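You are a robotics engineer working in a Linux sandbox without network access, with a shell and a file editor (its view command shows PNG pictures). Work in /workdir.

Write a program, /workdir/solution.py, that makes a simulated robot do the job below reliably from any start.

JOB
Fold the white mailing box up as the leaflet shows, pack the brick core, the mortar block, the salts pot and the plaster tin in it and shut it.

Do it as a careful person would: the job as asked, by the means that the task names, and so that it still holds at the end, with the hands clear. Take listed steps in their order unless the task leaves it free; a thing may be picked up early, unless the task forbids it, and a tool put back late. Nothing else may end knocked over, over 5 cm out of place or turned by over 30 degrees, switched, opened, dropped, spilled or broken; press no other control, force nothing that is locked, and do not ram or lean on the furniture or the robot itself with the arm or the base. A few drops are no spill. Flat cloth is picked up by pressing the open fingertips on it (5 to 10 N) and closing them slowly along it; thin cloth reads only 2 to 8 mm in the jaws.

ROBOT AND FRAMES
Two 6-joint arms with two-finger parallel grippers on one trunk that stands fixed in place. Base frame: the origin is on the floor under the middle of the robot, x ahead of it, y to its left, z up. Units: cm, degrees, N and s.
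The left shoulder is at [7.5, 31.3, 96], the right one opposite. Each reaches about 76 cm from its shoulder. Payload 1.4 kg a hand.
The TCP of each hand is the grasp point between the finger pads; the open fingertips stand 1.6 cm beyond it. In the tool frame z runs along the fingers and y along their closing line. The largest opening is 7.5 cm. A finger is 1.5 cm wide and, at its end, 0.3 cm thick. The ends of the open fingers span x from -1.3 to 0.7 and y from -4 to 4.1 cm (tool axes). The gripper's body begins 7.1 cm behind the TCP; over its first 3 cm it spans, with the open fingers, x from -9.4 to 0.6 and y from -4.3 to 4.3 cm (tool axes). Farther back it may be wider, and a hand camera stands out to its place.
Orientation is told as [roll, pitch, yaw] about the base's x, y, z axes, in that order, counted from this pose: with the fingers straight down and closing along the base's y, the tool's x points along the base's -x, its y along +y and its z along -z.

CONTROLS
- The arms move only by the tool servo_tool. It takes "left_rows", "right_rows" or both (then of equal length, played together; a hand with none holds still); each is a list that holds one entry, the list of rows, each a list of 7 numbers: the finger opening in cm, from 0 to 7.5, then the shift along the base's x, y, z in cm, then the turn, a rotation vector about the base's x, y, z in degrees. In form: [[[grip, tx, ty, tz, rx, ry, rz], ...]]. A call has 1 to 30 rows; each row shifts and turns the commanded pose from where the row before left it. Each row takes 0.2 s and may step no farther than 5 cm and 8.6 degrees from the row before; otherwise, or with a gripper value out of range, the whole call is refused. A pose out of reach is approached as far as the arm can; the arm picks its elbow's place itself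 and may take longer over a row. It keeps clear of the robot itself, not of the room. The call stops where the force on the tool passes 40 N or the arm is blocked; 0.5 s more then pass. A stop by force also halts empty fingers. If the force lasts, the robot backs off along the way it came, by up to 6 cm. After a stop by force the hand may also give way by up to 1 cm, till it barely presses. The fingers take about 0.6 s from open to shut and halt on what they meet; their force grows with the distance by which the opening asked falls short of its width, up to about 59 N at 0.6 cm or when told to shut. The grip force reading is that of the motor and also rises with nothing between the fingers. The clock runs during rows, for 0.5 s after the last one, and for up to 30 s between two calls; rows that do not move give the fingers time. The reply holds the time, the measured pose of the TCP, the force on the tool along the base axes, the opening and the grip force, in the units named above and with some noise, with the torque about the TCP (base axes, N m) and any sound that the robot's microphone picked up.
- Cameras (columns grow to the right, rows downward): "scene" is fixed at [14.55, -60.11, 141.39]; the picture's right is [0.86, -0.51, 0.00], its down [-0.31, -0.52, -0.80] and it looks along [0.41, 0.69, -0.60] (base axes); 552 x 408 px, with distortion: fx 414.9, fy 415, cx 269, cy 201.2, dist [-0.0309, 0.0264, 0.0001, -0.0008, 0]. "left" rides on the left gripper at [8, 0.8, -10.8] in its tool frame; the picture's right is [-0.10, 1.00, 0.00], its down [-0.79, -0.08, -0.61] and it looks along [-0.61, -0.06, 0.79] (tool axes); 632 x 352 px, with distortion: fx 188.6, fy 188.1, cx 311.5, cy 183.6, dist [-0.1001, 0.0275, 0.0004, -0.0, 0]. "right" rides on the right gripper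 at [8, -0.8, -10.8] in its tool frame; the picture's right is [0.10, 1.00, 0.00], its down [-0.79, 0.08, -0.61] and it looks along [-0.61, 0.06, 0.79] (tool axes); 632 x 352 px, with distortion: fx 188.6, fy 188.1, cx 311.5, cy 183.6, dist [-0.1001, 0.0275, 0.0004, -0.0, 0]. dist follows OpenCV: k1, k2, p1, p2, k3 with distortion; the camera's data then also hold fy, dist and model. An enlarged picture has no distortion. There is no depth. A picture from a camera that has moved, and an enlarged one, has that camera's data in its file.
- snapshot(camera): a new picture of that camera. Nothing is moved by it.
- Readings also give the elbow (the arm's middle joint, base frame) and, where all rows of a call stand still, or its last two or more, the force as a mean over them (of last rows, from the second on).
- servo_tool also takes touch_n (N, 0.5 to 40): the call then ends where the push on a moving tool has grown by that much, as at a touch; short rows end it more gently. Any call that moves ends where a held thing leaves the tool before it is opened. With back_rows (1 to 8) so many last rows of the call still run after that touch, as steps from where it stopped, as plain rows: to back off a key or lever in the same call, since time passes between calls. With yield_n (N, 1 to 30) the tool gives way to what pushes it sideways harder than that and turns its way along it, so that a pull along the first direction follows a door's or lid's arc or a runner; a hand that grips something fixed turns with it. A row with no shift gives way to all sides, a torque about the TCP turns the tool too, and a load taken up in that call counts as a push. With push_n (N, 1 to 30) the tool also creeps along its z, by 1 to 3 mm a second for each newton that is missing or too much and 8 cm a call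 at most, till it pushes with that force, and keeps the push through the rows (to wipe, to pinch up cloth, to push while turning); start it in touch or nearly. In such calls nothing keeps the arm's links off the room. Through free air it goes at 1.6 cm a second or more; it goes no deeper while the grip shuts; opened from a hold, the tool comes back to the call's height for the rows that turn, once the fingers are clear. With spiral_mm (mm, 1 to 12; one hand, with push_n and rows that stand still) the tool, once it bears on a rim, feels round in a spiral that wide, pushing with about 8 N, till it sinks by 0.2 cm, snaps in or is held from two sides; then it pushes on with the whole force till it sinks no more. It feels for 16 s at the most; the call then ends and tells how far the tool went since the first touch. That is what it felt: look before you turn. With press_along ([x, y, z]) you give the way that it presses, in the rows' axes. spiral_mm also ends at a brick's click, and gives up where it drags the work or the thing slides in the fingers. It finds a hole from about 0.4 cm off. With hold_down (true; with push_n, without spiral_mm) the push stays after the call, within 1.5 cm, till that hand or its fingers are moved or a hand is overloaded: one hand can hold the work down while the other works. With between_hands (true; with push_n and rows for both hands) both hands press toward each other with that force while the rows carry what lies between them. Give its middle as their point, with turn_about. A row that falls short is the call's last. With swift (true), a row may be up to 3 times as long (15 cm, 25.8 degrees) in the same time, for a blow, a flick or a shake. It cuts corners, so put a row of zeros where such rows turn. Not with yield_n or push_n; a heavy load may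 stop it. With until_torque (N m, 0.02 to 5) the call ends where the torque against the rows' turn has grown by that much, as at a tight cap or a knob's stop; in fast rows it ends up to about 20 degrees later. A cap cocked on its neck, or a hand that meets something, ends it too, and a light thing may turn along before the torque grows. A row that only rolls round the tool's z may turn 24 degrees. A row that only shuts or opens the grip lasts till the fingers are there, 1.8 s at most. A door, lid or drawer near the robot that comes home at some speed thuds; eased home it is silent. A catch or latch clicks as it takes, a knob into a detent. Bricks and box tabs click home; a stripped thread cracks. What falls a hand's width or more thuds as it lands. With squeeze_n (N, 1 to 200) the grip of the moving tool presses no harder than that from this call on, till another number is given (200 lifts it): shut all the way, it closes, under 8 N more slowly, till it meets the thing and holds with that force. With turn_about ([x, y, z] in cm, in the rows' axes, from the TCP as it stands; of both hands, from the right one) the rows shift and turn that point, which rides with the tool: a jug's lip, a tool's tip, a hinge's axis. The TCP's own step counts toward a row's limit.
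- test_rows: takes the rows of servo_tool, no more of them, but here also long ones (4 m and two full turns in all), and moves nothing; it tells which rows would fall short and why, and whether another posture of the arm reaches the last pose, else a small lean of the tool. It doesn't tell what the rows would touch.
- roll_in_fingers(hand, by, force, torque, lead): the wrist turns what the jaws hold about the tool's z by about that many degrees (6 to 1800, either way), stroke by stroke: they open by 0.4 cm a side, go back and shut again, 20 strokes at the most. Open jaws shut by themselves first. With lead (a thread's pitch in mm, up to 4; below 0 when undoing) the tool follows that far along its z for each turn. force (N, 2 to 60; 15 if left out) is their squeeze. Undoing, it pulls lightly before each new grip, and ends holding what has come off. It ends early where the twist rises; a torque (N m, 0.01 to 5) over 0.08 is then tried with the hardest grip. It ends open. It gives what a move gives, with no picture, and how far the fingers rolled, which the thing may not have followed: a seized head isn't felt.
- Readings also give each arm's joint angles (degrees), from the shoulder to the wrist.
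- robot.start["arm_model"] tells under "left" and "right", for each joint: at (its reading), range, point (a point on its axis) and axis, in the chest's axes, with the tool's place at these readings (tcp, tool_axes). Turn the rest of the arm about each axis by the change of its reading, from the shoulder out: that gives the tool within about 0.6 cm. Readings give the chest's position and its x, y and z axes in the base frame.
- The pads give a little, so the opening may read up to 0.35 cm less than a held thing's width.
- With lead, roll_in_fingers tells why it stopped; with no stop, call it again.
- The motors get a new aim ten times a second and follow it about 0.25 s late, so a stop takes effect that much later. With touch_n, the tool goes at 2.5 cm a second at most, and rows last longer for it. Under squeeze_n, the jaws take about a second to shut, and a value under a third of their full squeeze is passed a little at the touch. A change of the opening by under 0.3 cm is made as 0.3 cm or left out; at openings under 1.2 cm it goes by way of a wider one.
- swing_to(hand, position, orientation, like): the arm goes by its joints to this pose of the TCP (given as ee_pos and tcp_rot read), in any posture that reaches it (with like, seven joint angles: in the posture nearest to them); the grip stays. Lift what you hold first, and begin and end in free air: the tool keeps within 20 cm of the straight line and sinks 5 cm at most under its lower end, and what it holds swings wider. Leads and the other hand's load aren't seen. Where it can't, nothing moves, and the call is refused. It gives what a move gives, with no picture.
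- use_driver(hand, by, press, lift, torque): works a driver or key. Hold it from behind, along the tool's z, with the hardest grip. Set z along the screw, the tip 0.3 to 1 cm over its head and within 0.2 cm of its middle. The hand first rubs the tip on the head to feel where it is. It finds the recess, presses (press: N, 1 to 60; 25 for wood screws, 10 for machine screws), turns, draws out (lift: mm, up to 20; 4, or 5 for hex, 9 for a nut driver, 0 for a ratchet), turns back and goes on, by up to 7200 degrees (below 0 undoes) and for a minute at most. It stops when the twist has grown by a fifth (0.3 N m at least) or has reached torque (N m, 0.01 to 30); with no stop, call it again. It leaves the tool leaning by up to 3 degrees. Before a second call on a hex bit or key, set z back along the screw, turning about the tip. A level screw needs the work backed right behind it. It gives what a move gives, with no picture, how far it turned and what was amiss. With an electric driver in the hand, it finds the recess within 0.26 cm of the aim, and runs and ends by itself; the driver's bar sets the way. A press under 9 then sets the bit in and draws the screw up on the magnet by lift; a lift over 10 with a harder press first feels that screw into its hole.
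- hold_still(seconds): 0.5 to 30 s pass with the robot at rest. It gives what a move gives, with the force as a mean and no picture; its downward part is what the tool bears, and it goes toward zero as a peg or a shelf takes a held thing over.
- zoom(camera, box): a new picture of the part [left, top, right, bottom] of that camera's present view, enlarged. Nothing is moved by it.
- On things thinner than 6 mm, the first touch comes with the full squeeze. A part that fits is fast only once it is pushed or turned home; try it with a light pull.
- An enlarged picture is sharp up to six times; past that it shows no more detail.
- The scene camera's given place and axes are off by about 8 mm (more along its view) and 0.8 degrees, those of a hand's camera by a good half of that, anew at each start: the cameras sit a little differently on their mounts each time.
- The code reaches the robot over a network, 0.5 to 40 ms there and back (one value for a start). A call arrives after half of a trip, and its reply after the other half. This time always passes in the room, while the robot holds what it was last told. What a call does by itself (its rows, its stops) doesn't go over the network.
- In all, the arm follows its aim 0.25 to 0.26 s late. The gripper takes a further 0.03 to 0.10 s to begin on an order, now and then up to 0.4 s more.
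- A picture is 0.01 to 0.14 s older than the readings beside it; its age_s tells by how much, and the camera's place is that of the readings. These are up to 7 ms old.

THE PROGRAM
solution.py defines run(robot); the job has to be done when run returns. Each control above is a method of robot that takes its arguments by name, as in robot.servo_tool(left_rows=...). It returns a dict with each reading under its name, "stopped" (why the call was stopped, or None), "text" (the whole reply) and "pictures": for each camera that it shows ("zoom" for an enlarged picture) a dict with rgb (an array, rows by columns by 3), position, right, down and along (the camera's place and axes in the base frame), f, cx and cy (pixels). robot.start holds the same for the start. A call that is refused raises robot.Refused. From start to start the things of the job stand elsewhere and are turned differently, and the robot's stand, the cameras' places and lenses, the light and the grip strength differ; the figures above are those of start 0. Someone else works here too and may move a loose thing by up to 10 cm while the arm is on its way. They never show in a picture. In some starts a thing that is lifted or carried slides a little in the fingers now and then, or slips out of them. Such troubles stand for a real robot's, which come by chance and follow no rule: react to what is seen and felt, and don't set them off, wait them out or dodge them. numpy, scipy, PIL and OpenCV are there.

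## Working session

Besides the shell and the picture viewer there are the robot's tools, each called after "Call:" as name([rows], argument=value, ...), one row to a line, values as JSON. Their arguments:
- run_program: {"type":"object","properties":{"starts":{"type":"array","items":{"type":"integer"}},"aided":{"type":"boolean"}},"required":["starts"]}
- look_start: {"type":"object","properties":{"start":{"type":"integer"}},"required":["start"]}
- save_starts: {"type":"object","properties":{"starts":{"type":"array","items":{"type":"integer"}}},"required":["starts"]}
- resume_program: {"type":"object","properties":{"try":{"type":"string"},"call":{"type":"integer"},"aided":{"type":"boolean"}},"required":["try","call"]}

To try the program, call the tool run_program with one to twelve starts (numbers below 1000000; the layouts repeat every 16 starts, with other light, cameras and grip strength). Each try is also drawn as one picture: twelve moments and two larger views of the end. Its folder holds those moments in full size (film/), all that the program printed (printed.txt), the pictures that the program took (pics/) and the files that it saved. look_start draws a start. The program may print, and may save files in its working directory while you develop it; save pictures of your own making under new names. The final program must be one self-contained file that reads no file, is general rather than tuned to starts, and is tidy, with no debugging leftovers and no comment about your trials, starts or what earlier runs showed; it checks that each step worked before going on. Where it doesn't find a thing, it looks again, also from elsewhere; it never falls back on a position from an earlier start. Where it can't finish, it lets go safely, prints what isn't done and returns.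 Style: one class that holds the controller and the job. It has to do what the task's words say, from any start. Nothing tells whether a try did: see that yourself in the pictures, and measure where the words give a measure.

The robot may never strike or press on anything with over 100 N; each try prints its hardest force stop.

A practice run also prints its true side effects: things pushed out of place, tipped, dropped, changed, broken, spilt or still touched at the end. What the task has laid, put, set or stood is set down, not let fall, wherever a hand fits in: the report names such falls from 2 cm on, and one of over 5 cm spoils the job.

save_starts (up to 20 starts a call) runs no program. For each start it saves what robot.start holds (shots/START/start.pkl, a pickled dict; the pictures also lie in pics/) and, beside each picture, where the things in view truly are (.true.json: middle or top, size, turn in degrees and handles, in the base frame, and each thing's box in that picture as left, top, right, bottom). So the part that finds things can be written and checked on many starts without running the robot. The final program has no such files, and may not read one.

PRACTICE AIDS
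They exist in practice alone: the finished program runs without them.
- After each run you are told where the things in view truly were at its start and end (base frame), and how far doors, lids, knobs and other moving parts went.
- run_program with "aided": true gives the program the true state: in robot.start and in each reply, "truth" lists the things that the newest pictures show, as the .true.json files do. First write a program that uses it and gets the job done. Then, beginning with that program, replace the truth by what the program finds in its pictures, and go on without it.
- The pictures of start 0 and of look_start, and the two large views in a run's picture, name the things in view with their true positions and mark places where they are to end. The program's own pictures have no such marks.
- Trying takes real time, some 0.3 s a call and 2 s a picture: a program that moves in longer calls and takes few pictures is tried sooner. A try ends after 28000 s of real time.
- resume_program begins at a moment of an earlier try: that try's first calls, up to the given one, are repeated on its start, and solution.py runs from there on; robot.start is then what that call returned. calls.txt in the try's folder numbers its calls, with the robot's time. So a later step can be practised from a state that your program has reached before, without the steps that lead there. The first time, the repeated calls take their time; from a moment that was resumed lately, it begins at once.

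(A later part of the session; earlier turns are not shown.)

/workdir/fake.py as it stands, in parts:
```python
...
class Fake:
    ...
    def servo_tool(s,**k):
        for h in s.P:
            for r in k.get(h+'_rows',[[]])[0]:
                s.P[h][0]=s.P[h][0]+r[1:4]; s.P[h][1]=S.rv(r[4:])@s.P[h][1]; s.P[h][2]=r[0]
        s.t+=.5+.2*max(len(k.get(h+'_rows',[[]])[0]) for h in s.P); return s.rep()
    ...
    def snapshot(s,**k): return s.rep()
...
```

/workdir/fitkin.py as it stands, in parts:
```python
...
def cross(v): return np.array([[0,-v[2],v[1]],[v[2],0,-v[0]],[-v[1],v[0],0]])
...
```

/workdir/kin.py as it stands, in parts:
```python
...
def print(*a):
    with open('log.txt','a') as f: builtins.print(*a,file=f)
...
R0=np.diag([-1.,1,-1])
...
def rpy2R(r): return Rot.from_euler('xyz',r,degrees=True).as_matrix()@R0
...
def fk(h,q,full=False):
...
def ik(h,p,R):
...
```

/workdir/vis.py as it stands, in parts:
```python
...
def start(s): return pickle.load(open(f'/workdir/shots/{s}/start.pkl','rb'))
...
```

```bash
cd /workdir && cat fitcol.py | head -60; python3 - <<'E'
import pickle,json
s=pickle.load(open('shots/0/start.pkl','rb'))
print(s.keys())
print({k:(v if k!='rgb' else v.shape) for k,v in s['pictures']['scene'].items()})
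print(json.dumps(json.load(open('shots/0/pics/000_scene.true.json')))[:2500]) if False else None
import glob;print(glob.glob('shots/0/**',recursive=True))
E
```

```text
import pickle,re,numpy as np
from kin import *
from scipy.optimize import least_squares
D=sum([pickle.load(open(f'runs/014_start{s}/probe.pkl','rb')) for s in(8,24)],[])+[d for s in(8,24) for d in pickle.load(open(f'runs/013_start{s}/probe.pkl','rb')) if len(d[0])==1]
def frames(h,p,R):
    q,m=ik(h,p,R); p,R,(S,E,W,C),ax=fk(h,q,True); t=ax[1]
    F=[]
    for o,e in((S,E),(E,W),(W,C)):
        a=unit(e-o); F.append((o,np.column_stack([a,t,np.cross(a,t)])))
    F.append((p,R)); return F
arm=[];body=[]
for P,t in D:
    ev=[(int(m.group(3)),m.group(4),m.group(1)) for m in re.finditer(r'(left|right) hand would fall short: row ([\d, ]+) \(row (\d+): ([^;]+);',t)]
    k,why=(min(ev)[:2] if ev else (31,'none'))
    if k==1: continue
    hit=('other arm' in why) if len(P)==2 else ('body' in why)
    a=k-1.5 if hit else k-2
    (arm if len(P)==2 else body).append(({h:frames(h,p+d*a,R) for h,(p,R,d) in P.items()},hit))
print(len(arm),sum(a[1] for a in arm),len(body),sum(a[1] for a in body))
pickle.dump((arm,body),open('/tmp/col.pkl','wb'))
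# spheres along capsules: (frame, a, b, r)
C0=[(0,[0,0,0],[26,0,0],4.5),(1,[1,0,6],[25,0,0],4),(2,[6.5,0,0],[7,0,6.5],3.3),(2,[0,-3,0],[0,3,0],3.3),(3,[-4.4,0,-17],[-4.4,0,-10],2.9),
(3,[-8.6,-4.5,-7.3],[-8.6,4.5,-7.3],1.2),(3,[-.5,-4.5,-7.3],[-.5,4.5,-7.3],1.2),(3,[0,4,1.3],[-1,5,-6],.7),(3,[0,-4,1.3],[-1,-5,-6],.7),(3,[9,0,-11.6],[0,0,-12],1.2)]
x0=np.array([[*a,*b,r] for f,a,b,r in C0],float); fr=[c[0] for c in C0]
def segs(F,x):
    O=np.array([[f[i][0] for i in fr] for f in F]); R=np.array([[f[i][1] for i in fr] for f in F]); return O,R
def pts(OR,x): O,R=OR; return O+np.einsum('nkij,kj->nki',R,x[:,:3]),O+np.einsum('nkij,kj->nki',R,x[:,3:6])
def sd(a,b,c,d):
    u=b-a;v=d-c;w=a-c;A=(u*u).sum(-1)+1e-9;B=(u*v).sum(-1);Cc=(v*v).sum(-1)+1e-9;Dd=(u*w).sum(-1);E=(v*w).sum(-1)
    s=np.clip((B*E-Cc*Dd)/(A*Cc-B*B+1e-9),0,1);t=np.clip((B*s+E)/Cc,0,1);s=np.clip((B*t-Dd)/A,0,1)
    return np.linalg.norm(w+s[...,None]*u-t[...,None]*v,axis=-1)
L=segs([a[0]['left'] for a in arm],x0);Rr=segs([a[0]['right'] for a in arm],x0);hit=np.array([a[1] for a in arm])
def dist(x):
    a,b=pts(L,x);c,d=pts(Rr,x); return (sd(a[:,:,None],b[:,:,None],c[:,None],d[:,None])-x[:,6][:,None]-x[:,6][None]).reshape(len(a),-1)
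def res(v):
    x=v.reshape(-1,7); d=dist(x).min(1); return np.r_[np.where(hit,d,np.minimum(d,0)),np.tile([.4]*6+[3],len(x0))*(v-x0.ravel())]
d=dist(x0).min(1); print('init',np.percentile(d[hit],[5,25,50,75,95]),np.percentile(d[~hit],[0,2,5]))
r=least_squares(res,x0.ravel(),loss='soft_l1',f_scale=.5); x=r.x.reshape(-1,7); d=dist(x)
print(np.round(x,1)); print(np.percentile(d.min(1)[hit],[1,5,25,50,75,95,99]),np.percentile(d.min(1)[~hit],[0,5]))
k=d.argmin(1)[hit]; print(np.bincount(np.r_[k//len(x),k%len(x)]))
np.save('/tmp/caps.npy',x)
Bf=segs([list(a[0].values())[0] for a in body],x); hb=np.array([a[1] for a in body]); a,b=pts(Bf,x)
S=a[:,:,None]+(b-a)[:,:,None]*np.linspace(0,1,7)[:,None]
def bd(v):
    o=[]
    for (x1,y1,z0,z1) in v.reshape(-1,4):
        q=np.stack([S[...,0]-x1,np.abs(S[...,1])-y1,np.maximum(S[...,2]-z1,z0-S[...,2])],-1)
        o.append((np.linalg.norm(np.maximum(q,0),axis=-1)+np.minimum(q.max(-1),0)-x[:,6][None,:,None])[:,1:].min((1,2)))
    return np.min(o,0)
v0=np.array([15,36,86,90, 8,8,60,140.])
r=least_squares(lambda v:np.r_[np.where(hb,bd(v),np.minimum(bd(v),0)),.05*(v-v0)],v0,loss='soft_l1',f_scale=.5); print(np.round(r.x,1)); d=bd(r.x); print(np.percentile(d[hb],[1,5,25,50,75,95,99]),np.percentile(d[~hb],[0,5]))
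dict_keys(['stopped', 'text', 'clock', 'left_ee_pos', 'left_tcp_rot', 'left_wrist_force', 'left_torque', 'left_finger_gap', 'left_grip_force', 'left_joint angles', 'left_elbow', 'right_ee_pos', 'right_tcp_rot', 'right_wrist_force', 'right_torque', 'right_finger_gap', 'right_grip_force', 'right_joint angles', 'right_elbow', 'chest position', 'chest axes', 'pictures', 'arm_model'])
{'position': array([ 14.55, -60.11, 141.39]), 'right': array([ 0.859 , -0.5119,  0.    ]), 'down': array([-0.3076, -0.5162, -0.7994]), 'along': array([ 0.4092,  0.6867, -0.6009]), 'f': 414.9, 'cx': 269.0, 'cy': 201.2, 'fy': 415.0, 'dist': array([-0.0309,  0.0264,  0.0001, -0.0008,  0.    ]), 'model': 'radial', 'age_s': 0.042, 'rgb': (408, 552, 3)}
['shots/0/', 'shots/0/start.pkl', 'shots/0/pics', 'shots/0/pics/000_scene.png', 'shots/0/pics/000_left.json', 'shots/0/pics/000_left.png', 'shots/0/pics/000_scene.json', 'shots/0/pics/000_scene.true.json', 'shots/0/pics/000_right.true.json', 'shots/0/pics/000_right.png', 'shots/0/pics/000_left.true.json', 'shots/0/pics/000_right.json']
```

```bash
cd /workdir && python3 lay.py && cp /tmp/a.png /tmp/lay.png; ls runs/001* runs/001*/pics | head -40; cat shots/8/pics/000_scene.true.json | head -c 2500
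```

```text
{"time_s": 0.0, "things": [{"name": "white mailing box", "centre": [34.5, -4.3, 74.1], "size": [20.3, 15.3, 0.3], "yaw": -4.0, "tilt": 0, "foot_top_z": [74.0, 74.3], "box": [216, 188, 342, 256]}, {"name": "brick core", "centre": [30.4, 44.7, 75.4], "size": [4.4, 4.4, 2.9], "yaw": -50.0, "tilt": 0, "foot_top_z": [74.0, 76.9], "box": [190, 93, 208, 112]}, {"name": "white mailing box inside", "top": [34.6, -4.1, 74.3], "size": [17.6, 11.6], "yaw": -4.0}, {"name": "mortar block", "centre": [28.7, 33.0, 75.4], "size": [4.0, 4.0, 2.8], "yaw": -94.0, "tilt": 0, "foot_top_z": [74.0, 76.8], "box": [193, 115, 213, 135]}, {"name": "salts pot", "centre": [45.8, -27.7, 75.5], "size": [4.4, 4.4, 3.0], "yaw": -62.0, "tilt": 0, "foot_top_z": [74.0, 77.0], "box": [377, 272, 407, 305]}, {"name": "plaster tin", "centre": [36.7, -35.8, 75.3], "size": [5.2, 5.2, 2.6], "yaw": -37.0, "tilt": 0, "foot_top_z": [74.0, 76.6], "box": [344, 325, 381, 365]}, {"name": "white mailing box front wall", "centre": [33.8, -14.7, 74.1], "moves": "turns", "axis": [-1.0, 0.08, 0.0], "pivot": [34.0, -12.0, 74.1], "now": -0.0, "shut_open": [90.0, 0.0], "box": [231, 237, 353, 279]}, {"name": "white mailing box lid", "centre": [36.1, 16.0, 74.1], "moves": "turns", "axis": [1.0, -0.08, 0.0], "pivot": [35.6, 8.8, 74.1], "now": 0.0, "shut_open": [90.0, 0.0], "box": [204, 142, 306, 186]}, {"name": "white mailing box wall top", "centre": [33.5, -17.8, 74.1], "moves": "turns", "axis": [-1.0, 0.08, 0.0], "pivot": [33.5, -17.4, 74.1], "now": -0.0, "shut_open": [90.0, 0.0], "box": [239, 258, 352, 281]}, {"name": "white mailing box back wall", "centre": [35.3, 6.1, 74.1], "moves": "turns", "axis": [1.0, -0.08, 0.0], "pivot": [35.1, 3.3, 74.1], "now": -0.0, "shut_open": [90.0, 0.0], "box": [212, 173, 315, 202]},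 {"name": "white mailing box left lid wing", "centre": [24.4, 17.2, 74.1], "handles": [[22.7, 18.6, 74.1]], "moves": "turns", "axis": [0.08, 1.0, 0.0], "pivot": [26.4, 16.7, 74.1], "now": 0.0, "shut_open": [90.0, 0.0], "box": [185, 151, 214, 185]}, {"name": "white mailing box inner wall", "centre": [33.3, -20.8, 74.1], "handles": [[33.1, -22.7, 74.1]], "moves": "turns", "axis": [-1.0, 0.08, 0.0], "pivot": [33.5, -18.1, 74.1], "now": -0.0, "shut_open": [90.0, 0.0], "box": [240, 260, 362, 305]}, {"name": "white mailing box left front ear", "centre": [20.9, -13.6, 74.1], "handles": [[21.8, -15.9, 74.1]], "moves": "turns", "axis": [-1.0, 0.08, 0.0], "pivot": [21.1, -10.6, 74.1], "now": -0.0, "shut_open": [9ls: cannot access 'runs/001*': No such file or directory
ls: cannot access 'runs/001*/pics': No such file or directory
```

View /tmp/lay.png

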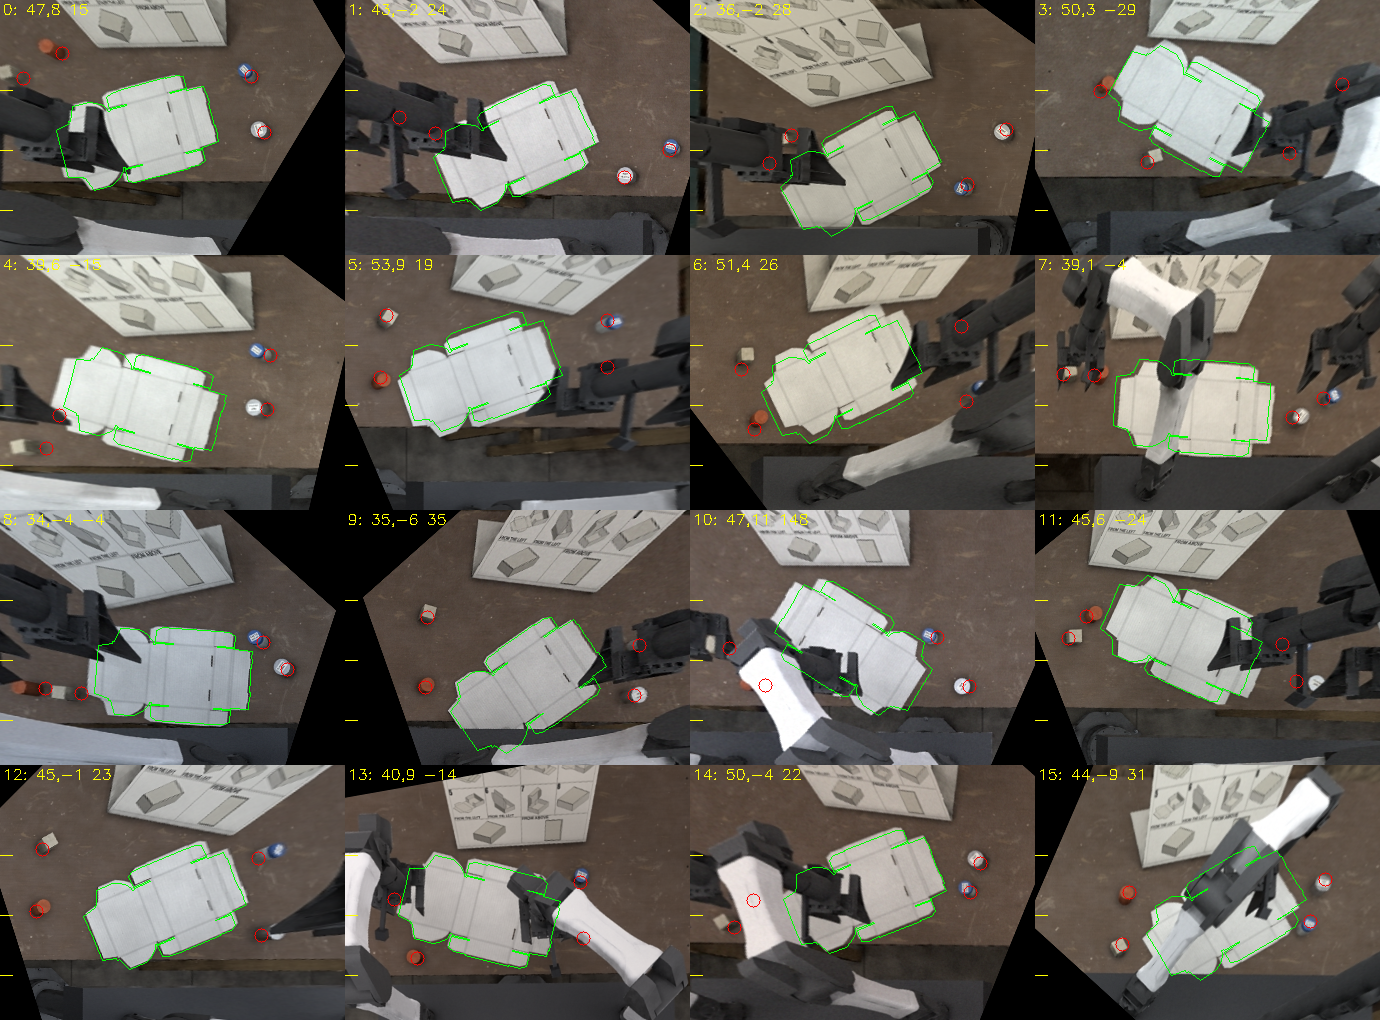

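```bash
cd /workdir && python3 - <<'E'
import pickle,numpy as np
from kin import *
np.set_printoptions(precision=2,suppress=True,linewidth=200)
for s in (4,7,12):
    out,T,sc=pickle.load(open(f'runs/015_start{s}/cal.pkl','rb'))
    for hh in('left','right'):
        E=[];V=[];prev=None
        for h,c,r,p in out:
            if h!=hh or p is not None: continue
            qc=ik(h,*c)[0]; q=ik(h,np.array(r[h+'_ee_pos']),rpy2R(r[h+'_tcp_rot']))[0]
            if prev is not None: E.append(qc-q); V.append(qc-prev)
            prev=q
        E=np.array(E);V=np.array(V)
        print(s,hh,'pos',np.array([np.median(E[V[:,j]>1.5,j]) if (V[:,j]>1.5).any() else np.nan for j in range(6)]),'neg',np.array([np.median(E[V[:,j]<-1.5,j]) for j in range(6)]))
E
cat runs/015_start4/calls.txt | head -12; ls runs/015_start4
```

```text
4 left pos [0.25 0.77 0.63 0.35 0.58 0.49] neg [-0.29 -0.87 -0.53 -0.54 -0.43 -0.37]
4 right pos [0.33 0.74 0.47 0.19 0.61 0.68] neg [-0.21 -0.6  -0.44 -0.51 -0.48 -0.12]
7 left pos [0.31 0.62 1.   0.32 0.42 0.53] neg [-0.34 -1.06 -0.06 -0.69 -0.59 -0.45]
7 right pos [0.27 0.7  0.6  0.06 0.43 0.26] neg [-0.41 -0.72 -0.37 -0.77 -0.46 -0.51]
12 left pos [0.35 0.74 0.87 0.28 0.34 0.43] neg [-0.34 -0.89 -0.38 -0.58 -0.42 -0.23]
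12 right pos [ 0.17  0.91  0.42  0.58  0.51 -0.08] neg [-0.61 -0.62 -1.24 -0.32 -0.68 -0.63]
1 1.6 s servo_tool
2 4.3 s servo_tool
3 6.4 s servo_tool
4 6.5 s snapshot
5 7.2 s servo_tool
6 7.9 s servo_tool
7 9.7 s servo_tool
8 9.7 s snapshot
9 10.4 s servo_tool
10 11.2 s servo_tool
11 13.8 s servo_tool
12 13.8 s snapshot
cal.pkl
calls.txt
film
film.png
log.txt
pics
printed.txt
solution.py
```

```bash
mkdir -p /workdir/src && cd /workdir/src && cat > a_head.py <<'E'
"""Folds the white mailing box, packs the four samples in it and shuts it.

One model holds the flat-pack box (a tree of hinged panels) and the errors of
both arms and all cameras. It is fitted to the card's outline in the pictures
after every step. Each step is a family of hand paths, from which a search
picks the one that keeps farthest from all limits and obstacles.

Units are cm, degrees and N. On the flat card, u runs across the side walls
and v towards the lid.
"""
from collections import namedtuple

import cv2
import numpy as np
from scipy.ndimage import map_coordinates
from scipy.spatial.transform import Rotation

HANDS = ("left", "right")
OTHER = {"left": "right", "right": "left"}
X, Y, UP = np.eye(3)
NONE = np.zeros(3)
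TABLE = 74.0


# ---------------------------------------------------------------- geometry

def vec(*parts):
    return np.stack(np.broadcast_arrays(*parts), -1).astype(float)


def times(amount, direction):
    return np.asarray(amount, float)[..., None] * direction


def dot(a, b):
    return np.einsum("...i,...i->...", a, b)


def length(v):
    return np.sqrt(dot(v, v))


def unit(v):
    return v / (length(v)[..., None] + 1e-12)


def sin(angle):
    return np.sin(np.radians(angle))


def cos(angle):
    return np.cos(np.radians(angle))


def atan(y, x):
    return np.degrees(np.arctan2(y, x))


def turn(axis, angle=1.0):
    """Rotation matrices for the rotation vectors axis * angle."""
    w = np.radians(times(angle, np.asarray(axis, float)))
    return Rotation.from_rotvec(w.reshape(-1, 3)).as_matrix().reshape(w.shape + (3,))


def rotvec(R):
    w = Rotation.from_matrix(R.reshape(-1, 3, 3)).as_rotvec()
    return np.degrees(w).reshape(R.shape[:-1])


def apply(R, v):
    return np.einsum("...ij,...j->...i", R, v)


def inverse(R):
    return np.swapaxes(R, -1, -2)


def axes(x, y, z):
    return np.stack(np.broadcast_arrays(x, y, z), -1)


# ---------------------------------------------------------------- the arms

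DOWN = np.diag([-1.0, 1.0, -1.0])
MOUNT = {"left": np.array([6.0, 30.0, 96.0]), "right": np.array([6.0, -30.0, 96.0])}
SHOULDER, UPPER, FORE, CRANK, WRIST, HAND, OFFSET = 2.0, 26.4, 25.23, 13.77, 7.37, 16.65, 4.4
LOWEST = np.array([-148.0, -88.0, 18.0, -88.0, -88.0, -118.0])
HIGHEST = np.array([148.0, 118.0, 175.0, 88.0, 88.0, 118.0])
SERVO_GIVE = np.degrees(0.01 / np.array([80, 80, 80, 10, 10, 10]))  # degrees per N cm
LINK_GIVE = np.array([0, 0.001, 0.002, 0.006, 0.008, 0])
FRICTION = np.array([0.3, 0.78, 0.55, 0.45, 0.5, 0.4])  # how far a joint trails its aim
TIP = 1.6
OPEN = 7.5


def arm_links(hand, q):
    """Origins and axes of upper arm, forearm, wrist and tool, and the joints' points and axes."""
    swing, lift, elbow, pitch, yaw, roll = np.moveaxis(q, -1, 0)
    out = vec(cos(swing), sin(swing), 0)
    side = np.cross(UP, out)
    upper, fore, wrist, across = (
        times(sin(a), out) + times(cos(a), UP)
        for a in (lift, lift + elbow - CRANK, lift + elbow + pitch, lift + elbow + pitch - 90))
    at_shoulder = MOUNT[hand] + SHOULDER * out
    at_elbow = at_shoulder + UPPER * upper
    at_wrist = at_elbow + FORE * fore
    at_hand = at_wrist + WRIST * wrist
    z = times(cos(yaw), wrist) + times(sin(yaw), side)
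    x = times(-cos(roll), across) + times(sin(roll), np.cross(across, z))
    origins = np.stack([at_shoulder, at_elbow, at_wrist, at_hand + HAND * z + OFFSET * x], -2)
    frames = [axes(a, side, np.cross(a, side)) for a in (upper, fore, wrist)]
    frames = np.stack(frames + [axes(x, np.cross(z, x), z)], -3)
    points = np.stack([MOUNT[hand] + 0 * out, at_shoulder, at_elbow, at_wrist, at_hand, at_hand], -2)
    return origins, frames, points, np.stack([UP + 0 * out, side, side, side, across, z], -2)


def tool_pose(hand, q):
    origins, frames = arm_links(hand, q)[:2]
    return origins[..., 3, :], frames[..., 3, :, :]


def arm_joints(hand, p, R):
    """Joint angles for a tool pose. Beyond reach, the elbow angle runs past straight."""
    x, z = R[..., 0], R[..., 2]
    at_hand = p - HAND * z - OFFSET * x - MOUNT[hand]
    swing = atan(at_hand[..., 1], at_hand[..., 0])
    out = vec(cos(swing), sin(swing), 0)
    lean = atan(dot(z, out), -z[..., 2])
    yaw = np.degrees(np.arcsin(np.clip(dot(z, np.cross(UP, out)), -1, 1)))
    across = times(cos(lean), out) + times(sin(lean), UP)
    roll = atan(dot(x, np.cross(across, z)), -dot(x, across))
    ahead = dot(at_hand, out) - SHOULDER - WRIST * sin(lean)
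    above = at_hand[..., 2] + WRIST * cos(lean)
    span = np.hypot(ahead, above)
    bend = np.degrees(np.arccos(np.clip((span ** 2 - UPPER ** 2 - FORE ** 2) / (2 * UPPER * FORE), -1, 1)))
    lift = atan(ahead, above) - atan(FORE * sin(bend), UPPER + FORE * cos(bend))
    elbow = bend + CRANK - 3 * np.maximum(span - UPPER - FORE, 0)
    return vec(swing, lift, elbow, 180 - lean - lift - elbow, yaw, roll)


def joint_load(hand, q, force):
    """Joint torques with which the fingertips push with this force."""
    origins, frames, points, hinges = arm_links(hand, q)
    tip = origins[..., 3, :] + TIP * frames[..., 3, :, 2]
    return dot(np.cross(hinges, tip[..., None, :] - points), force[..., None, :])


def own_weight(hand, q):
    """Torques that the arm's weight puts on its joints 2 to 5, in about N m."""
    origins, _, points, hinges = arm_links(hand, q)
    ends = np.concatenate([points[..., 1:5, :], origins[..., 3:, :]], -2)
    centres = (ends[..., :-1, :] + ends[..., 1:, :]) / 2
    masses = np.triu(np.tile([0.14, 0.1, 0.08, 0.07], (4, 1)))
    levers = masses @ centres - masses.sum(1)[:, None] * points[..., 1:5, :]
    return dot(np.cross(levers, -UP), hinges[..., 1:5, :])


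def arm_balls():
    """Balls that fill the arm: link, x, y, z, radius and the way that they move as the jaws open."""
    rods = [(0, (6, 0, 0), (26, 0, 0), 4.6, 4), (1, (1, 0, 6), (26, 0, -1), 3.7, 7),
            (2, (1.7, 0, -2.3), (7.2, 0, 6.6), 3.5, 3), (2, (0, -1.8, 0.4), (0, 1.8, 0.4), 3.4, 2),
            (3, (-4.4, 0, -17), (-4.4, 0, -11), 3.0, 3), (3, (4, 0, -11.5), (9.3, 0, -11.9), 1.9, 3)]
    rods += [(3, (x, -4.8, -8.2), (x, 4.8, -8.2), 1.5, 5) for x in (-8.2, -4.4, -0.6)]
    balls = [(link, *at, r, 0) for link, a, b, r, n in rods for at in np.linspace(a, b, n)]
    slices = [(-5.8, -8.4, 1.2, 4), (-4, -5.4, 0.9, 4), (-2.6, -4.0, 0.62, 4), (-1.4, -3.0, 0.42, 4),
              (-0.3, -2.1, 0.28, 3), (0.6, -1.35, 0.2, 3), (1.45, -0.5, 0.15, 2)]
    balls += [(3, x, jaw * r, z, r, jaw) for z, heel, r, n in slices
              for x in np.linspace(0.65 - r, heel, n) for jaw in (1, -1)]
    return np.array(balls)


BALLS = arm_balls()
LINK, RADIUS = BALLS[:, 0].astype(int), BALLS[:, 4]
FROM_TIP = np.where(LINK == 3, np.minimum(TIP - BALLS[:, 3], 14), 14)
CAMERA_BALLS = (LINK == 3) & (BALLS[:, 1] > 3)
BULK = (RADIUS > 0.8) | (FROM_TIP < 0.5)

# A pose of one hand, the force that it is to push with, its speed in cm a
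# row, and the state of the box with the panels that the fingers may touch.
Way = namedtuple("Way", "p R gap force step box touch", defaults=(0.0, NONE, 3.0, None, ()))


# ---------------------------------------------------------------- the box

HALF = 0.14  # of the card's thickness
Panel = namedtuple("Panel", "parent hinge outward outline")


def box_panels():
    def whole(half):
        return half + [(-u, v) for u, v in half[::-1]]

    panels = {
        "tilt+": Panel(None, (10.15, 0), (-1, 0), []),
        "tilt-": Panel("tilt+", (-10.15, 0), (1, 0), []),
        "base": Panel("tilt-", (0, 0), (0, 1), whole([(10.15, -7.67), (10.15, 7.67)])),
        "front": Panel("base", (0, -7.67), (0, -1), whole([(10.25, -13.15), (10.25, -7.67)])),
        "top": Panel("front", (0, -13.15), (0, -1), whole([(9.83, -13.78), (9.85, -13.15)])),
        "inner": Panel("top", (0, -13.78), (0, -1), whole(
            [(3.85, -19.1), (4.1, -19.4), (7.1, -19.4), (7.35, -19.1), (9.55, -19.1), (9.83, -13.78)])),
        "back": Panel("base", (0, 7.67), (0, 1), whole([(10.15, 7.67), (10.15, 13.17)])),
        "lid": Panel("back", (0, 13.17), (0, 1), whole([(9.77, 13.17), (9.77, 27.46)])),
        "flap": Panel("lid", (0, 27.46), (0, 1), whole([(9.2, 27.46), (8.05, 32.25)])),
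    }
    for tag, s in (("+", 1), ("-", -1)):
        wall = [(10.15, -7.4), (15.62, -7.4), (15.62, 7.3), (10.15, 7.3)]
        ear = [(10.5, 7.3), (15.41, 7.3), (15.41, 11.3), (14.42, 13.3), (10.5, 13.3)]
        wing = [(9.77, 13.8), (10.6, 14), (11.5, 14.55), (12.5, 15.65), (13.5, 17.15),
                (14.35, 18.95), (14.35, 25.05), (9.77, 26.85)]
        panels["side" + tag] = Panel("base", (10.15 * s, 0), (s, 0), [(u * s, v) for u, v in wall])
        panels["wing" + tag] = Panel("lid", (9.77 * s, 22), (s, 0), [(u * s, v) for u, v in wing])
        for end, t in (("front", -1), ("back", 1)):
            panels[end + " ear" + tag] = Panel("side" + tag, (12.95 * s, 7.3 * t), (0, t),
                                               [(u * s, v * t) for u, v in ear])
    return panels


PANELS = box_panels()
NAMES = list(PANELS)
CARD = [k for k, name in enumerate(NAMES) if PANELS[name].outline]
# The state of the box: x, y, z, two small tilts, its heading and then each crease's angle.
CREASE = {name: 6 + k for k, name in enumerate(NAMES)}


def box_frames(box):
    """Axes and origin of each panel: they map a point of the flat card into the room."""
    placed = {None: (turn(UP, box[5]) @ turn([box[3], box[4], 0]), box[:3])}
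    for name, panel in PANELS.items():
        R, origin = placed[panel.parent]
        hinge = np.array([*panel.hinge, 0])
        fold = turn(np.cross([*panel.outward, 0], UP), box[CREASE[name]])
        placed[name] = R @ fold, origin + R @ (hinge - fold @ hinge)
    return np.array([placed[n][0] for n in NAMES]), np.array([placed[n][1] for n in NAMES])


def card_tables():
    """Points along all panel edges, a map of the flat card, and which crease moves which panel."""
    points, outward, owner = [], [], []
    chart = np.full((600, 400), -1, np.int16)
    for k in CARD:
        corners = np.array(PANELS[NAMES[k]].outline)
        cv2.fillPoly(chart, [np.int32(np.round((corners + (20, 24)) * 10))], k)
        for a, b in zip(corners, np.roll(corners, -1, 0)):
            normal = unit(np.cross([*(b - a), 0], UP))
            normal *= np.sign(normal[:2] @ (a + b - 2 * corners.mean(0)))
            count = int(length(b - a) / 0.45)
            for i in range(count):
                points.append([*(a + (b - a) * (i + 0.5) / count), 0])
                outward.append(normal)
                owner.append(k)
    moves = np.eye(len(NAMES), dtype=bool)
    for k, name in enumerate(NAMES):
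        if PANELS[name].parent:
            moves[k] |= moves[NAMES.index(PANELS[name].parent)]
    return np.array(points), np.array(outward), np.array(owner), chart, moves


EDGE_POINTS, EDGE_OUTWARD, EDGE_OWNER, CHART, MOVES = card_tables()
BOUNDS = {k: (np.array([*np.min(PANELS[NAMES[k]].outline, 0), -HALF]),
              np.array([*np.max(PANELS[NAMES[k]].outline, 0), HALF])) for k in CARD}

# The estimated state. Of an arm: joint offsets, its mount, the sag of its links, its camera's mount.
ARM = {"left": slice(0, 22), "right": slice(22, 44)}
SCENE, BOX = slice(44, 50), slice(50, 56 + len(NAMES))
ARM_MEAN = [0] * 12 + [0.1, 0.2, 0.6, 0.8] + [0] * 6
ARM_SPREAD = [2.5] * 6 + [0.5] * 6 + [0.15, 0.25, 0.6, 0.6] + [0.35] * 3 + [0.5] * 3


# ---------------------------------------------------------------- cameras

def project(picture, position, R, points):
    """Pixels of points for a camera at this pose. Points far off its axis get a pixel outside."""
    local = (points - position) @ R
    ahead = local[..., 2] > 0.42 * length(local)
    depth = np.where(ahead, local[..., 2], 1e3)
    x, y = local[..., 0] / depth, local[..., 1] / depth
    k1, k2, p1, p2, k3 = picture.get("dist", np.zeros(5))
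    r2 = x * x + y * y
    scale = 1 + r2 * (k1 + r2 * (k2 + r2 * k3))
    column = picture["cx"] + picture["f"] * (x * scale + 2 * p1 * x * y + p2 * (r2 + 2 * x * x))
    row = picture["cy"] + picture.get("fy", picture["f"]) * (y * scale + p1 * (r2 + 2 * y * y) + 2 * p2 * x * y)
    return np.where(ahead[..., None], vec(column, row), -1e4)


def sample(image, pixels):
    return map_coordinates(image, [pixels[..., 1], pixels[..., 0]], order=1, cval=np.nan)


def stated_pose(picture):
    R = axes(picture["right"], picture["down"], picture["along"])
    return np.asarray(picture["position"], float), Rotation.from_matrix(R).as_matrix()


def cast(frames, eye, rays):
    """The panel that each ray meets first (-1 for none) and how far away."""
    met, nearest = np.full(rays.shape[:-1], -1), np.full(rays.shape[:-1], np.inf)
    for k in CARD:
        start, along = (eye - frames[1][k]) @ frames[0][k], rays @ frames[0][k]
        far = -start[2] / (along[..., 2] + 1e-12)
        at = np.clip(np.round((start[:2] + times(far, along[..., :2]) + (20, 24)) * 10), 0, (399, 599)).astype(int)
        hit = (CHART[at[..., 1], at[..., 0]] == k) & (far > 0) & (far < nearest)
        met[hit], nearest[hit] = k, far[hit]
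    return met, nearest


def unease(slack):
    """Below 1 while there is room to spare, and rising steeply when there is none."""
    short = np.minimum(slack, 0)
    return np.exp(-np.maximum(slack, 0)) - short + short ** 2 / 2


class Setback(Exception):
    """A step went wrong in a way that a new look and a new try may mend."""

E
cat > b_ctrl.py <<'E'

class BoxPacker:
    """Moves the arms, keeps track of the box and does the job."""

    def __init__(self, robot):
        self.robot = robot
        self.reading = robot.start
        self.random = np.random.default_rng(0)
        self.state = np.zeros(BOX.stop)
        self.state[:44] = ARM_MEAN * 2
        self.state[BOX][:3] = 45, 0, TABLE + HALF
        self.spread = np.diag(np.square(ARM_SPREAD * 2 + [0.8] * 6 + [0.01] * (6 + len(NAMES))))
        self.aim, self.lead, self.now, self.camera_mount = {}, {}, {}, {}
        self.holding = {hand: False for hand in HANDS}
        self.carried = {hand: 0.0 for hand in HANDS}
        self.things = {}
        self.leaflet = 200.0
        for hand in HANDS:
            p, R = self.read_pose(hand)
            eye, view = stated_pose(robot.start["pictures"][hand])
            self.camera_mount[hand] = R.T @ (eye - p), R.T @ view
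            self.take_up(hand, p, R)

    # ------------------------------------------------------------ arm model

    def read_pose(self, hand):
        R = Rotation.from_euler("xyz", self.reading[hand + "_tcp_rot"], degrees=True).as_matrix()
        return np.array(self.reading[hand + "_ee_pos"], float), R @ DOWN

    def read_joints(self, hand):
        return arm_joints(hand, *self.read_pose(hand))

    def joint_error(self, hand, q, errors):
        sag = np.zeros(np.broadcast_shapes(q.shape, errors[..., :6].shape))
        sag[..., 1:5] = errors[..., 12:16] * own_weight(hand, q)
        return errors[..., :6] + sag

    def true_links(self, hand, q, errors=None):
        """Where the links really are when the joints read q."""
        errors = self.state[ARM[hand]] if errors is None else errors
        origins, frames = arm_links(hand, q + self.joint_error(hand, q, errors))[:2]
        tilt = turn(errors[..., None, 9:12])
        return apply(tilt, origins - MOUNT[hand]) + MOUNT[hand] + errors[..., None, 6:9], tilt @ frames

    def true_pose(self, hand, q=None, errors=None):
        origins, frames = self.true_links(hand, self.read_joints(hand) if q is None else q, errors)
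        return origins[..., 3, :], frames[..., 3, :, :]

    def joints_for(self, hand, p, R, force=NONE):
        """The readings at which the tool truly has this pose, and the aim that adds the force."""
        errors = self.state[ARM[hand]]
        untilt = turn(-errors[9:12])
        q = arm_joints(hand, apply(untilt, p - errors[6:9] - MOUNT[hand]) + MOUNT[hand], untilt @ R)
        load = joint_load(hand, q, force)
        q = q - self.joint_error(hand, q - errors[:6], errors) + LINK_GIVE * load
        return q, q + SERVO_GIVE * load

    @staticmethod
    def balls(links, gap, which=slice(None)):
        origins, frames = links[:2]
        local = BALLS[which, 1:4] + times(times(gap, BALLS[which, 5] / 2), Y)
        return origins[..., LINK[which], :] + apply(frames[..., LINK[which], :, :], local)

    # ------------------------------------------------------------ moving

    def take_up(self, hand, p, R):
        """Start counting from this commanded pose."""
        self.aim[hand] = p, R
        self.lead[hand] = np.zeros(6)
        gap = min(self.reading[hand + "_finger_gap"], OPEN)
        self.now[hand] = Way(*self.true_pose(hand, arm_joints(hand, p, R)), gap)
        self.holding[hand] = False

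    def send(self, aims, **options):
        """Play (joint aim, opening) rows for one or both hands."""
        count = max(len(rows) for rows in aims.values())
        played = {hand: [] for hand in aims}
        for i in range(count):
            steps = {}
            for hand, rows in aims.items():
                q, gap = rows[min(i, len(rows) - 1)]
                (p0, R0), (p1, R1) = self.aim[hand], tool_pose(hand, q)
                self.aim[hand] = p1, R1
                steps[hand] = float(np.clip(gap, 0, OPEN)), p1 - p0, rotvec(R1 @ R0.T)
            parts = int(max(max(length(d) / 4.95, length(w) / 8.55) for _, d, w in steps.values())) + 1
            for hand, (gap, d, w) in steps.items():
                played[hand] += [[gap, *(d / parts).tolist(), *(w / parts).tolist()]] * parts
        for first in range(0, len(played[hand]), 30):
            self.reading = self.robot.servo_tool(
                **{hand + "_rows": [rows[first:first + 30]] for hand, rows in played.items()}, **options)
            if self.reading["stopped"] or "out of reach" in self.reading["text"]:
                why = self.reading["stopped"] or "out of reach"
                self.recover(list(aims))
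                raise Setback("the arm stopped: " + why)

    def recover(self, hands):
        """After a stop the commanded pose is unknown: rise clear and set it anew."""
        for hand in hands:
            gap = self.now[hand].gap if self.carried[hand] else min(self.reading[hand + "_finger_gap"], OPEN)
            back = unit(UP - self.read_pose(hand)[1][:, 2]) * 2
            self.reading = self.robot.servo_tool(**{hand + "_rows": [[[gap, *back.tolist(), 0, 0, 0]] * 4]})
            p, R = self.read_pose(hand)
            try:
                angles = Rotation.from_matrix(R @ DOWN).as_euler("xyz", degrees=True)
                self.reading = self.robot.swing_to(hand=hand, position=p.tolist(), orientation=angles.tolist(),
                                                   like=list(self.reading[hand + "_joint angles"]))
            except self.robot.Refused:
                pass
            self.take_up(hand, p, R)
            self.now[hand] = self.now[hand]._replace(gap=gap)

    def with_lead(self, hand, q, aim, gaps):
        """Rows whose aims run ahead of the joints by what friction holds them back."""
        rows = []
        for change, target, gap in zip(np.diff(q, axis=0), aim[1:], gaps[1:]):
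            self.lead[hand] = np.clip(self.lead[hand] + 3 * change, -FRICTION, FRICTION)
            rows.append((target + self.lead[hand], gap))
        return rows

    def follow(self, paths, **options):
        """Take each hand through its ways on straight lines."""
        aims = {}
        for hand, ways in paths.items():
            dense = [self.now[hand]]
            for b in ways:
                a = dense[-1]
                w = rotvec(b.R @ a.R.T)
                count = int(max(length(b.p - a.p) / b.step, length(w) / min(2.5 * b.step + 1.5, 7),
                                length(b.force - a.force) / 4, abs(b.gap - a.gap) / (1.2 * b.step))) + 1
                dense += [Way(a.p + t * (b.p - a.p), turn(w, t) @ a.R, a.gap + t * (b.gap - a.gap),
                              a.force + t * (b.force - a.force)) for t in np.arange(1, count + 1) / count]
            p, R, gaps, force = (np.array([way[i] for way in dense]) for i in range(4))
            aims[hand] = self.with_lead(hand, *self.joints_for(hand, p, R, force), gaps)
            self.now[hand] = ways[-1]
        self.send(aims, **options)

    def miss(self, hand):
        """How far the fingertips are from where they were sent."""
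        p, R = self.true_pose(hand)
        way = self.now[hand]
        return p + TIP * R[:, 2] - way.p - TIP * way.R[:, 2]

    def settle(self, hand, tolerance=0.12):
        """In free air, nudge the joints that friction has left short."""
        way = self.now[hand]
        q = self.joints_for(hand, way.p, way.R)[0]
        for _ in range(4):
            if length(self.miss(hand)) < tolerance:
                return
            reading = self.read_joints(hand)
            error, strain = q - reading, arm_joints(hand, *self.aim[hand]) - reading
            push = np.sign(error) * np.clip(strain * np.sign(error), 0.8 * FRICTION, 1.8 * FRICTION)
            self.lead[hand] = np.where(np.abs(error) > 0.06, push, 0.5 * strain)
            self.send({hand: [(q + self.lead[hand], way.gap)] * 2})

    def travel(self, hand, way):
        """Go to a pose in free air, by the joints and round whatever is in the way."""
        start = self.joints_for(hand, self.now[hand].p, self.now[hand].R)[0]
        goal = self.joints_for(hand, way.p, way.R)[0]
        gaps = self.now[hand].gap, way.gap
        t = np.linspace(0, 1, 16)

        def route(bends, t):
            bulges = np.stack([np.sin(np.pi * t) ** 0.8 * (1 - t), np.sin(np.pi * t) ** 0.8 * t], -1)
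            return start + times(t, goal - start) + 2 * np.nan_to_num(bulges) @ bends

        def cost(a):
            bends = np.stack(list(a.values()), -1).reshape(-1, 2, 6)
            q = route(bends, t)
            strain, balls = self.strain(hand, q, q, np.interp(t, (0, 1), gaps), [way._replace(box=None, touch=())])
            each = strain + self.crowding(balls, self.present_balls(OTHER[hand]))
            ends = np.interp(t, (0, 0.2, 0.8, 1), (each[0, 0], 0, 0, each[0, -1]))
            return np.maximum(each - ends, 0).max(1) + 0.002 * length(bends).sum(1)

        ranges = {(i, j): (-r, r) for i in range(2) for j, r in enumerate((25, 35, 35, 40, 40, 30))}
        best = {name: np.zeros(1) for name in ranges}
        if cost(best)[0] > 0.45:
            worst, best = self.search(cost, ranges, count=150, rounds=5, first=best)
            if worst > 1.6:
                raise Setback("no free way for the %s hand" % hand)
        bends = np.reshape(list(best.values()), (2, 6))
        fine = np.linspace(0, 1, 60)
        p, R = tool_pose(hand, route(bends, fine))
        rows = np.maximum(length(np.diff(p, axis=0)) / 4.2, length(rotvec(R[1:] @ inverse(R[:-1]))) / 7.5)
        done = np.append(0, np.cumsum(rows + 1e-6))
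        count = int(done[-1]) + 1
        marks = np.append(np.arange(count) / count, 1 - np.array([0.45, 0.15, 0]) / count) * done[-1]
        t = np.interp(marks, done, fine)
        q = route(bends, t)
        self.now[hand] = way
        self.send({hand: self.with_lead(hand, q, q, np.interp(t, (0, 1), gaps))})

    # ------------------------------------------------------------ planning

    @property
    def box(self):
        return self.state[BOX]

    def folded(self, **angles):
        """The state of the box with some creases at other angles."""
        box = self.box.copy()
        for name, angle in angles.items():
            box[CREASE[name]] = angle
        return box

    def present_balls(self, hand):
        way = self.now[hand]
        q, aim = self.joints_for(hand, way.p, way.R, way.force)
        return np.stack([self.balls(links, way.gap, BULK)
                         for links in (self.true_links(hand, q), arm_links(hand, aim))])[:, None, None]

    @staticmethod
    def crowding(a, b):
        """How close the arms come, truly and as the controller sees them."""
        a, b = a.astype(np.float32), b.astype(np.float32)
        square = dot(a, a)[..., :, None] + dot(b, b)[..., None, :] - 2 * a @ inverse(b)
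        radius = RADIUS[BULK].astype(np.float32)
        gap = (np.sqrt(np.abs(square)) - radius - radius[:, None]).min((0, -2, -1))
        return unease((gap - 1.2) / 1.2)

    def strain(self, hand, q, aim, gap, ways):
        """For each candidate and way, how near the arm comes to its limits and to the things."""
        balls = self.balls(self.true_links(hand, q), gap)
        aimed = self.balls(arm_links(hand, aim), gap, BULK)
        radius = RADIUS + np.where(FROM_TIP < 1, self.carried[hand], 0)
        margin, scale = 0.15 + 0.05 * FROM_TIP, 0.25 + 0.05 * FROM_TIP
        x, z = balls[..., 0], balls[..., 2]
        total = unease(np.minimum(np.minimum(aim, q) - LOWEST, HIGHEST - np.maximum(aim, q)).min(-1) / 4 - 0.3)
        body = vec(np.maximum(aimed[..., 0] - 16.1, 0), np.maximum(aimed[..., 2] - 88, 0))
        pole = vec(np.maximum(aimed[..., 0] - 9, 0), np.maximum(np.abs(aimed[..., 1]) - 9, 0))
        total += unease((np.minimum(length(body), length(pole)) - RADIUS[BULK]).min(-1) / 1.2 - 1)
        total += unease(((z - TABLE - RADIUS - margin) / scale)[..., FROM_TIP > 1.5].min(-1))
        before_leaflet = np.maximum(self.leaflet + 0.2 * (z - TABLE) - x, z - TABLE - 32)
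        total += unease(((before_leaflet - radius - margin) / scale).min(-1) - 0.5)
        for place in self.things.values():
            total += unease(((length(balls - place) - 3 - radius - margin) / scale).min(-1))
        near = LINK > 0
        for i, way in enumerate(ways):
            column = slice(None) if len(ways) == 1 else slice(i, i + 1)
            R, origin = box_frames(self.box if way.box is None else way.box)
            points, slack = balls[:, column][..., near, :], 9.0
            for k in CARD:
                low, high = BOUNDS[k]
                if R[k][2, 2] > 0.995 and origin[k][2] < TABLE + 1:
                    continue
                local = (points - origin[k]) @ R[k]
                room = (length(local - np.clip(local, low, high)) - (radius + margin)[near]) / scale[near]
                if NAMES[k] in way.touch:
                    room = room[..., FROM_TIP[near] > 5]
                slack = np.minimum(slack, room.min(-1))
            total[:, column] += unease(slack)
        return total, np.stack([balls[..., BULK, :], aimed])

    def judge(self, hand, ways, count):
        p, R, gap, force = (np.stack([np.broadcast_to(way[i], (count,) + shape) for way in ways], 1)
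                            for i, shape in enumerate([(3,), (3, 3), (), (3,)]))
        strain, balls = self.strain(hand, *self.joints_for(hand, p, R, force), gap, ways)
        return strain.max(1), balls

    def search(self, cost, ranges, count=250, rounds=5, first=None):
        """The cheapest setting of some parameters, by sampling ever closer round the best ones."""
        low, high = np.array(list(ranges.values()), float).T
        tried = self.random.uniform(low, high, (count, len(low)))
        if first is not None:
            tried *= self.random.uniform(0, 1, (count, 1))
            tried[0] = np.ravel(list(first.values()))
        costs = cost(dict(zip(ranges, tried.T)))
        for i in range(rounds - 1):
            keep = np.argsort(costs)[:max(4, 24 >> i)]
            parents = tried[self.random.choice(keep, count)]
            fresh = np.clip(parents + self.random.normal(size=parents.shape) * (high - low) * 0.16 * 0.65 ** i,
                            low, high)
            tried = np.vstack([tried[keep], fresh])
            costs = np.append(costs[keep], cost(dict(zip(ranges, fresh.T))))
        return costs.min(), dict(zip(ranges, tried[costs.argmin()]))

    def choose(self, roles, count=250):
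        """Settings for {hand: (build, ranges)}. build(settings) gives the ways and a dislike for them."""
        def own(settings, hand):
            return {name: value for (owner, name), value in settings.items() if owner == hand}

        def cost(settings):
            size = len(next(iter(settings.values())))
            total, balls = 0, {}
            for hand, (build, _) in roles.items():
                ways, dislike = build(own(settings, hand))
                if len(ways) > 6:
                    ways = [ways[int(round(i))] for i in np.linspace(0, len(ways) - 1, 6)]
                strain, balls[hand] = self.judge(hand, ways, size)
                total = total + strain + dislike
            first, second = sorted((balls[h] if h in balls else self.present_balls(h) for h in HANDS),
                                   key=lambda b: b.shape[2])
            if len(roles) == 2 or self.holding[OTHER[next(iter(roles))]]:
                total = total + self.crowding(first[:, :, -1:], second).max(1)
            return total

        ranges = {(hand, name): span for hand, (_, spans) in roles.items() for name, span in spans.items()}
        worst, best = self.search(cost, ranges, count)
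        return worst, {hand: own(best, hand) for hand in roles}

E
cat > c_see.py <<'E'
    # ------------------------------------------------------------ seeing

    def photograph(self, camera):
        if camera == "scene":
            picture = self.robot.snapshot(camera=camera)["pictures"][camera]
        else:
            picture = self.robot.snapshot(camera=camera)["pictures"][camera]
        return self.prepare(camera, picture)

    def prepare(self, camera, picture):
        """A picture with its whiteness and the arms' readings at that time."""
        picture = dict(picture, camera=camera, joints={hand: self.read_joints(hand) for hand in HANDS},
                       gaps={hand: self.reading[hand + "_finger_gap"] for hand in HANDS}, shake=0.3)
        picture["white"] = cv2.GaussianBlur(np.log(picture["rgb"].min(2).astype(np.float32) + 20), (0, 0), 0.8)
        if camera in HANDS:
            (eye, view), (at, axis) = stated_pose(picture), self.camera_mount[camera]
            R = view @ axis.T
            q = arm_joints(camera, eye - R @ at, R)
            picture["joints"][camera] = q - LINK_GIVE * joint_load(camera, q, self.now[camera].force)
            picture["shake"] = 1 + length(self.now[camera].force) / 5
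        return picture

    def camera_pose(self, picture, state=None):
        state = self.state if state is None else state
        camera = picture["camera"]
        if camera == "scene":
            eye, view = stated_pose(picture)
            return eye + state[..., SCENE][..., :3], turn(state[..., SCENE][..., 3:]) @ view
        errors = state[..., ARM[camera]]
        p, R = self.true_pose(camera, picture["joints"][camera], errors)
        at, axis = self.camera_mount[camera]
        return p + apply(R, at + errors[..., 16:19]), R @ turn(errors[..., 19:22]) @ axis

    def behind_arms(self, picture, eye, rays):
        """Which rays pass through or close by an arm."""
        hidden = np.zeros(rays.shape[:-1], bool)
        for hand in HANDS:
            balls = self.balls(self.true_links(hand, picture["joints"][hand]), picture["gaps"][hand]) - eye
            own = hand == picture["camera"]
            shown = (LINK == 3) & ~CAMERA_BALLS & (FROM_TIP < 12) if own else LINK >= 0
            radius = RADIUS[shown] + (0.7 if own else 1.0 + 0.06 * FROM_TIP[shown])
            along = np.maximum(rays @ balls[shown].T, 0)
            hidden |= (dot(balls[shown], balls[shown]) - along ** 2 < radius ** 2).any(-1)
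        return hidden

    def silhouette(self, picture, eye, view, frames):
        """Points of the box's outline that the picture shows, their outward directions, panels and cm a pixel."""
        R = frames[0][EDGE_OWNER]
        points = apply(R, EDGE_POINTS) + frames[1][EDGE_OWNER]
        outward, normal = apply(R, EDGE_OUTWARD), R[:, :, 2]
        away = unit(np.cross(np.cross(outward, normal), points - eye))
        away *= np.sign(dot(away, outward))[:, None]
        points = points + times(HALF * np.tanh(5 * dot(away, normal)), normal)
        pixels = project(picture, eye, view, points)
        size = 0.05 / (length(project(picture, eye, view, points + 0.05 * away) - pixels) + 1e-9)
        height, width = picture["white"].shape
        keep = (pixels > 4).all(1) & (pixels < (width - 5, height - 5)).all(1) & (size < 1)
        points, away, owner, size = points[keep], away[keep], EDGE_OWNER[keep], size[keep]
        keep = ~self.behind_arms(picture, eye, unit(points - eye))
        for offset, on_card in ((2 * size + 0.2, False), (-1.5 * size - 0.15, True)):
            keep &= (cast(frames, eye, unit(points + times(offset, away) - eye))[0] >= 0) == on_card
        return points[keep], away[keep], owner[keep], size[keep]

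    def edge_rows(self, picture, state, jolt, spread, shrink):
        """Find the outline near where the state puts it: offsets, their slopes in the state, reach, panels."""
        steps = np.vstack([state, state + 1e-3 * np.eye(len(state))[:BOX.start]])
        eyes, views = self.camera_pose(picture, steps)
        spins = np.vstack([np.radians(rotvec(views[1:] @ views[0].T)) / 1e-3, np.zeros((3, 3)), np.radians(np.eye(3))])
        shifts = np.vstack([(eyes[1:] - eyes[0]) / 1e-3, np.eye(3), np.zeros((3, 3))])
        eye, view = eyes[0] + jolt[:3], turn(jolt[3:]) @ views[0]
        frames = box_frames(state[BOX])
        points, away, owner, size = self.silhouette(picture, eye, view, frames)
        by_camera = -(away @ shifts.T + np.cross(points - eye, away) @ spins.T)
        hinges = apply(frames[0], np.array([[*p.hinge, 0] for p in PANELS.values()])) + frames[1]
        folds = apply(frames[0], np.cross([[*p.outward, 0] for p in PANELS.values()], UP))
        whole = turn(UP, state[BOX][5])
        by_pose = np.radians(np.cross(points - state[BOX][:3], away) @ whole)
        by_crease = np.radians(dot(np.cross(folds, points[:, None] - hinges), away[:, None])) * MOVES[owner]
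        slopes = np.hstack([by_camera[:, :-6], away, by_pose, by_crease, by_camera[:, -6:]])
        doubt = np.sqrt(dot(slopes[:, :-6] @ spread, slopes[:, :-6])) / size
        reach = np.maximum(np.minimum(2.5 * doubt, 36) * shrink, 3)
        marks = np.linspace(-1, 1, 49) * reach[:, None]
        lines = points[:, None] + times(marks * size[:, None], away[:, None])
        half = times(np.maximum(0.7, reach / 20) * size, away)[:, None]
        drop = np.nan_to_num(sample(picture["white"], project(picture, eye, view, lines - half))
                             - sample(picture["white"], project(picture, eye, view, lines + half)))
        drop[self.behind_arms(picture, eye, unit(lines[:, ::4] - eye)).repeat(4, 1)[:, :49]] = 0
        best = (drop * np.exp(-0.5 * np.linspace(-1, 1, 49) ** 2)).argmax(1)
        rows = np.arange(len(best))
        found = (drop[rows, best] > 0.08) & (best > 0) & (best < 48)
        return marks[rows, best] * size, slopes, reach, size, found, owner

    def fit(self, pictures):
        """Refine the whole state on the card's outline. Gives, by panel, how much was in view and how much matched."""
        count = len(self.state)
        size_all = count + 6 * len(pictures)
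        prior = np.zeros((size_all, size_all))
        prior[:count, :count] = np.linalg.inv(self.spread)
        jolts = np.concatenate([p["shake"] * np.array([0.07] * 3 + [0.15] * 3) for p in pictures])
        prior[count:, count:] = np.diag(jolts ** -2.0)
        change = np.zeros(size_all)
        for shrink in (1, 1, 0.7, 0.5, 0.35, 0.25, 0.15, 0.1, 0, 0):
            parts = []
            for i, picture in enumerate(pictures):
                own = slice(count + 6 * i, count + 6 * i + 6)
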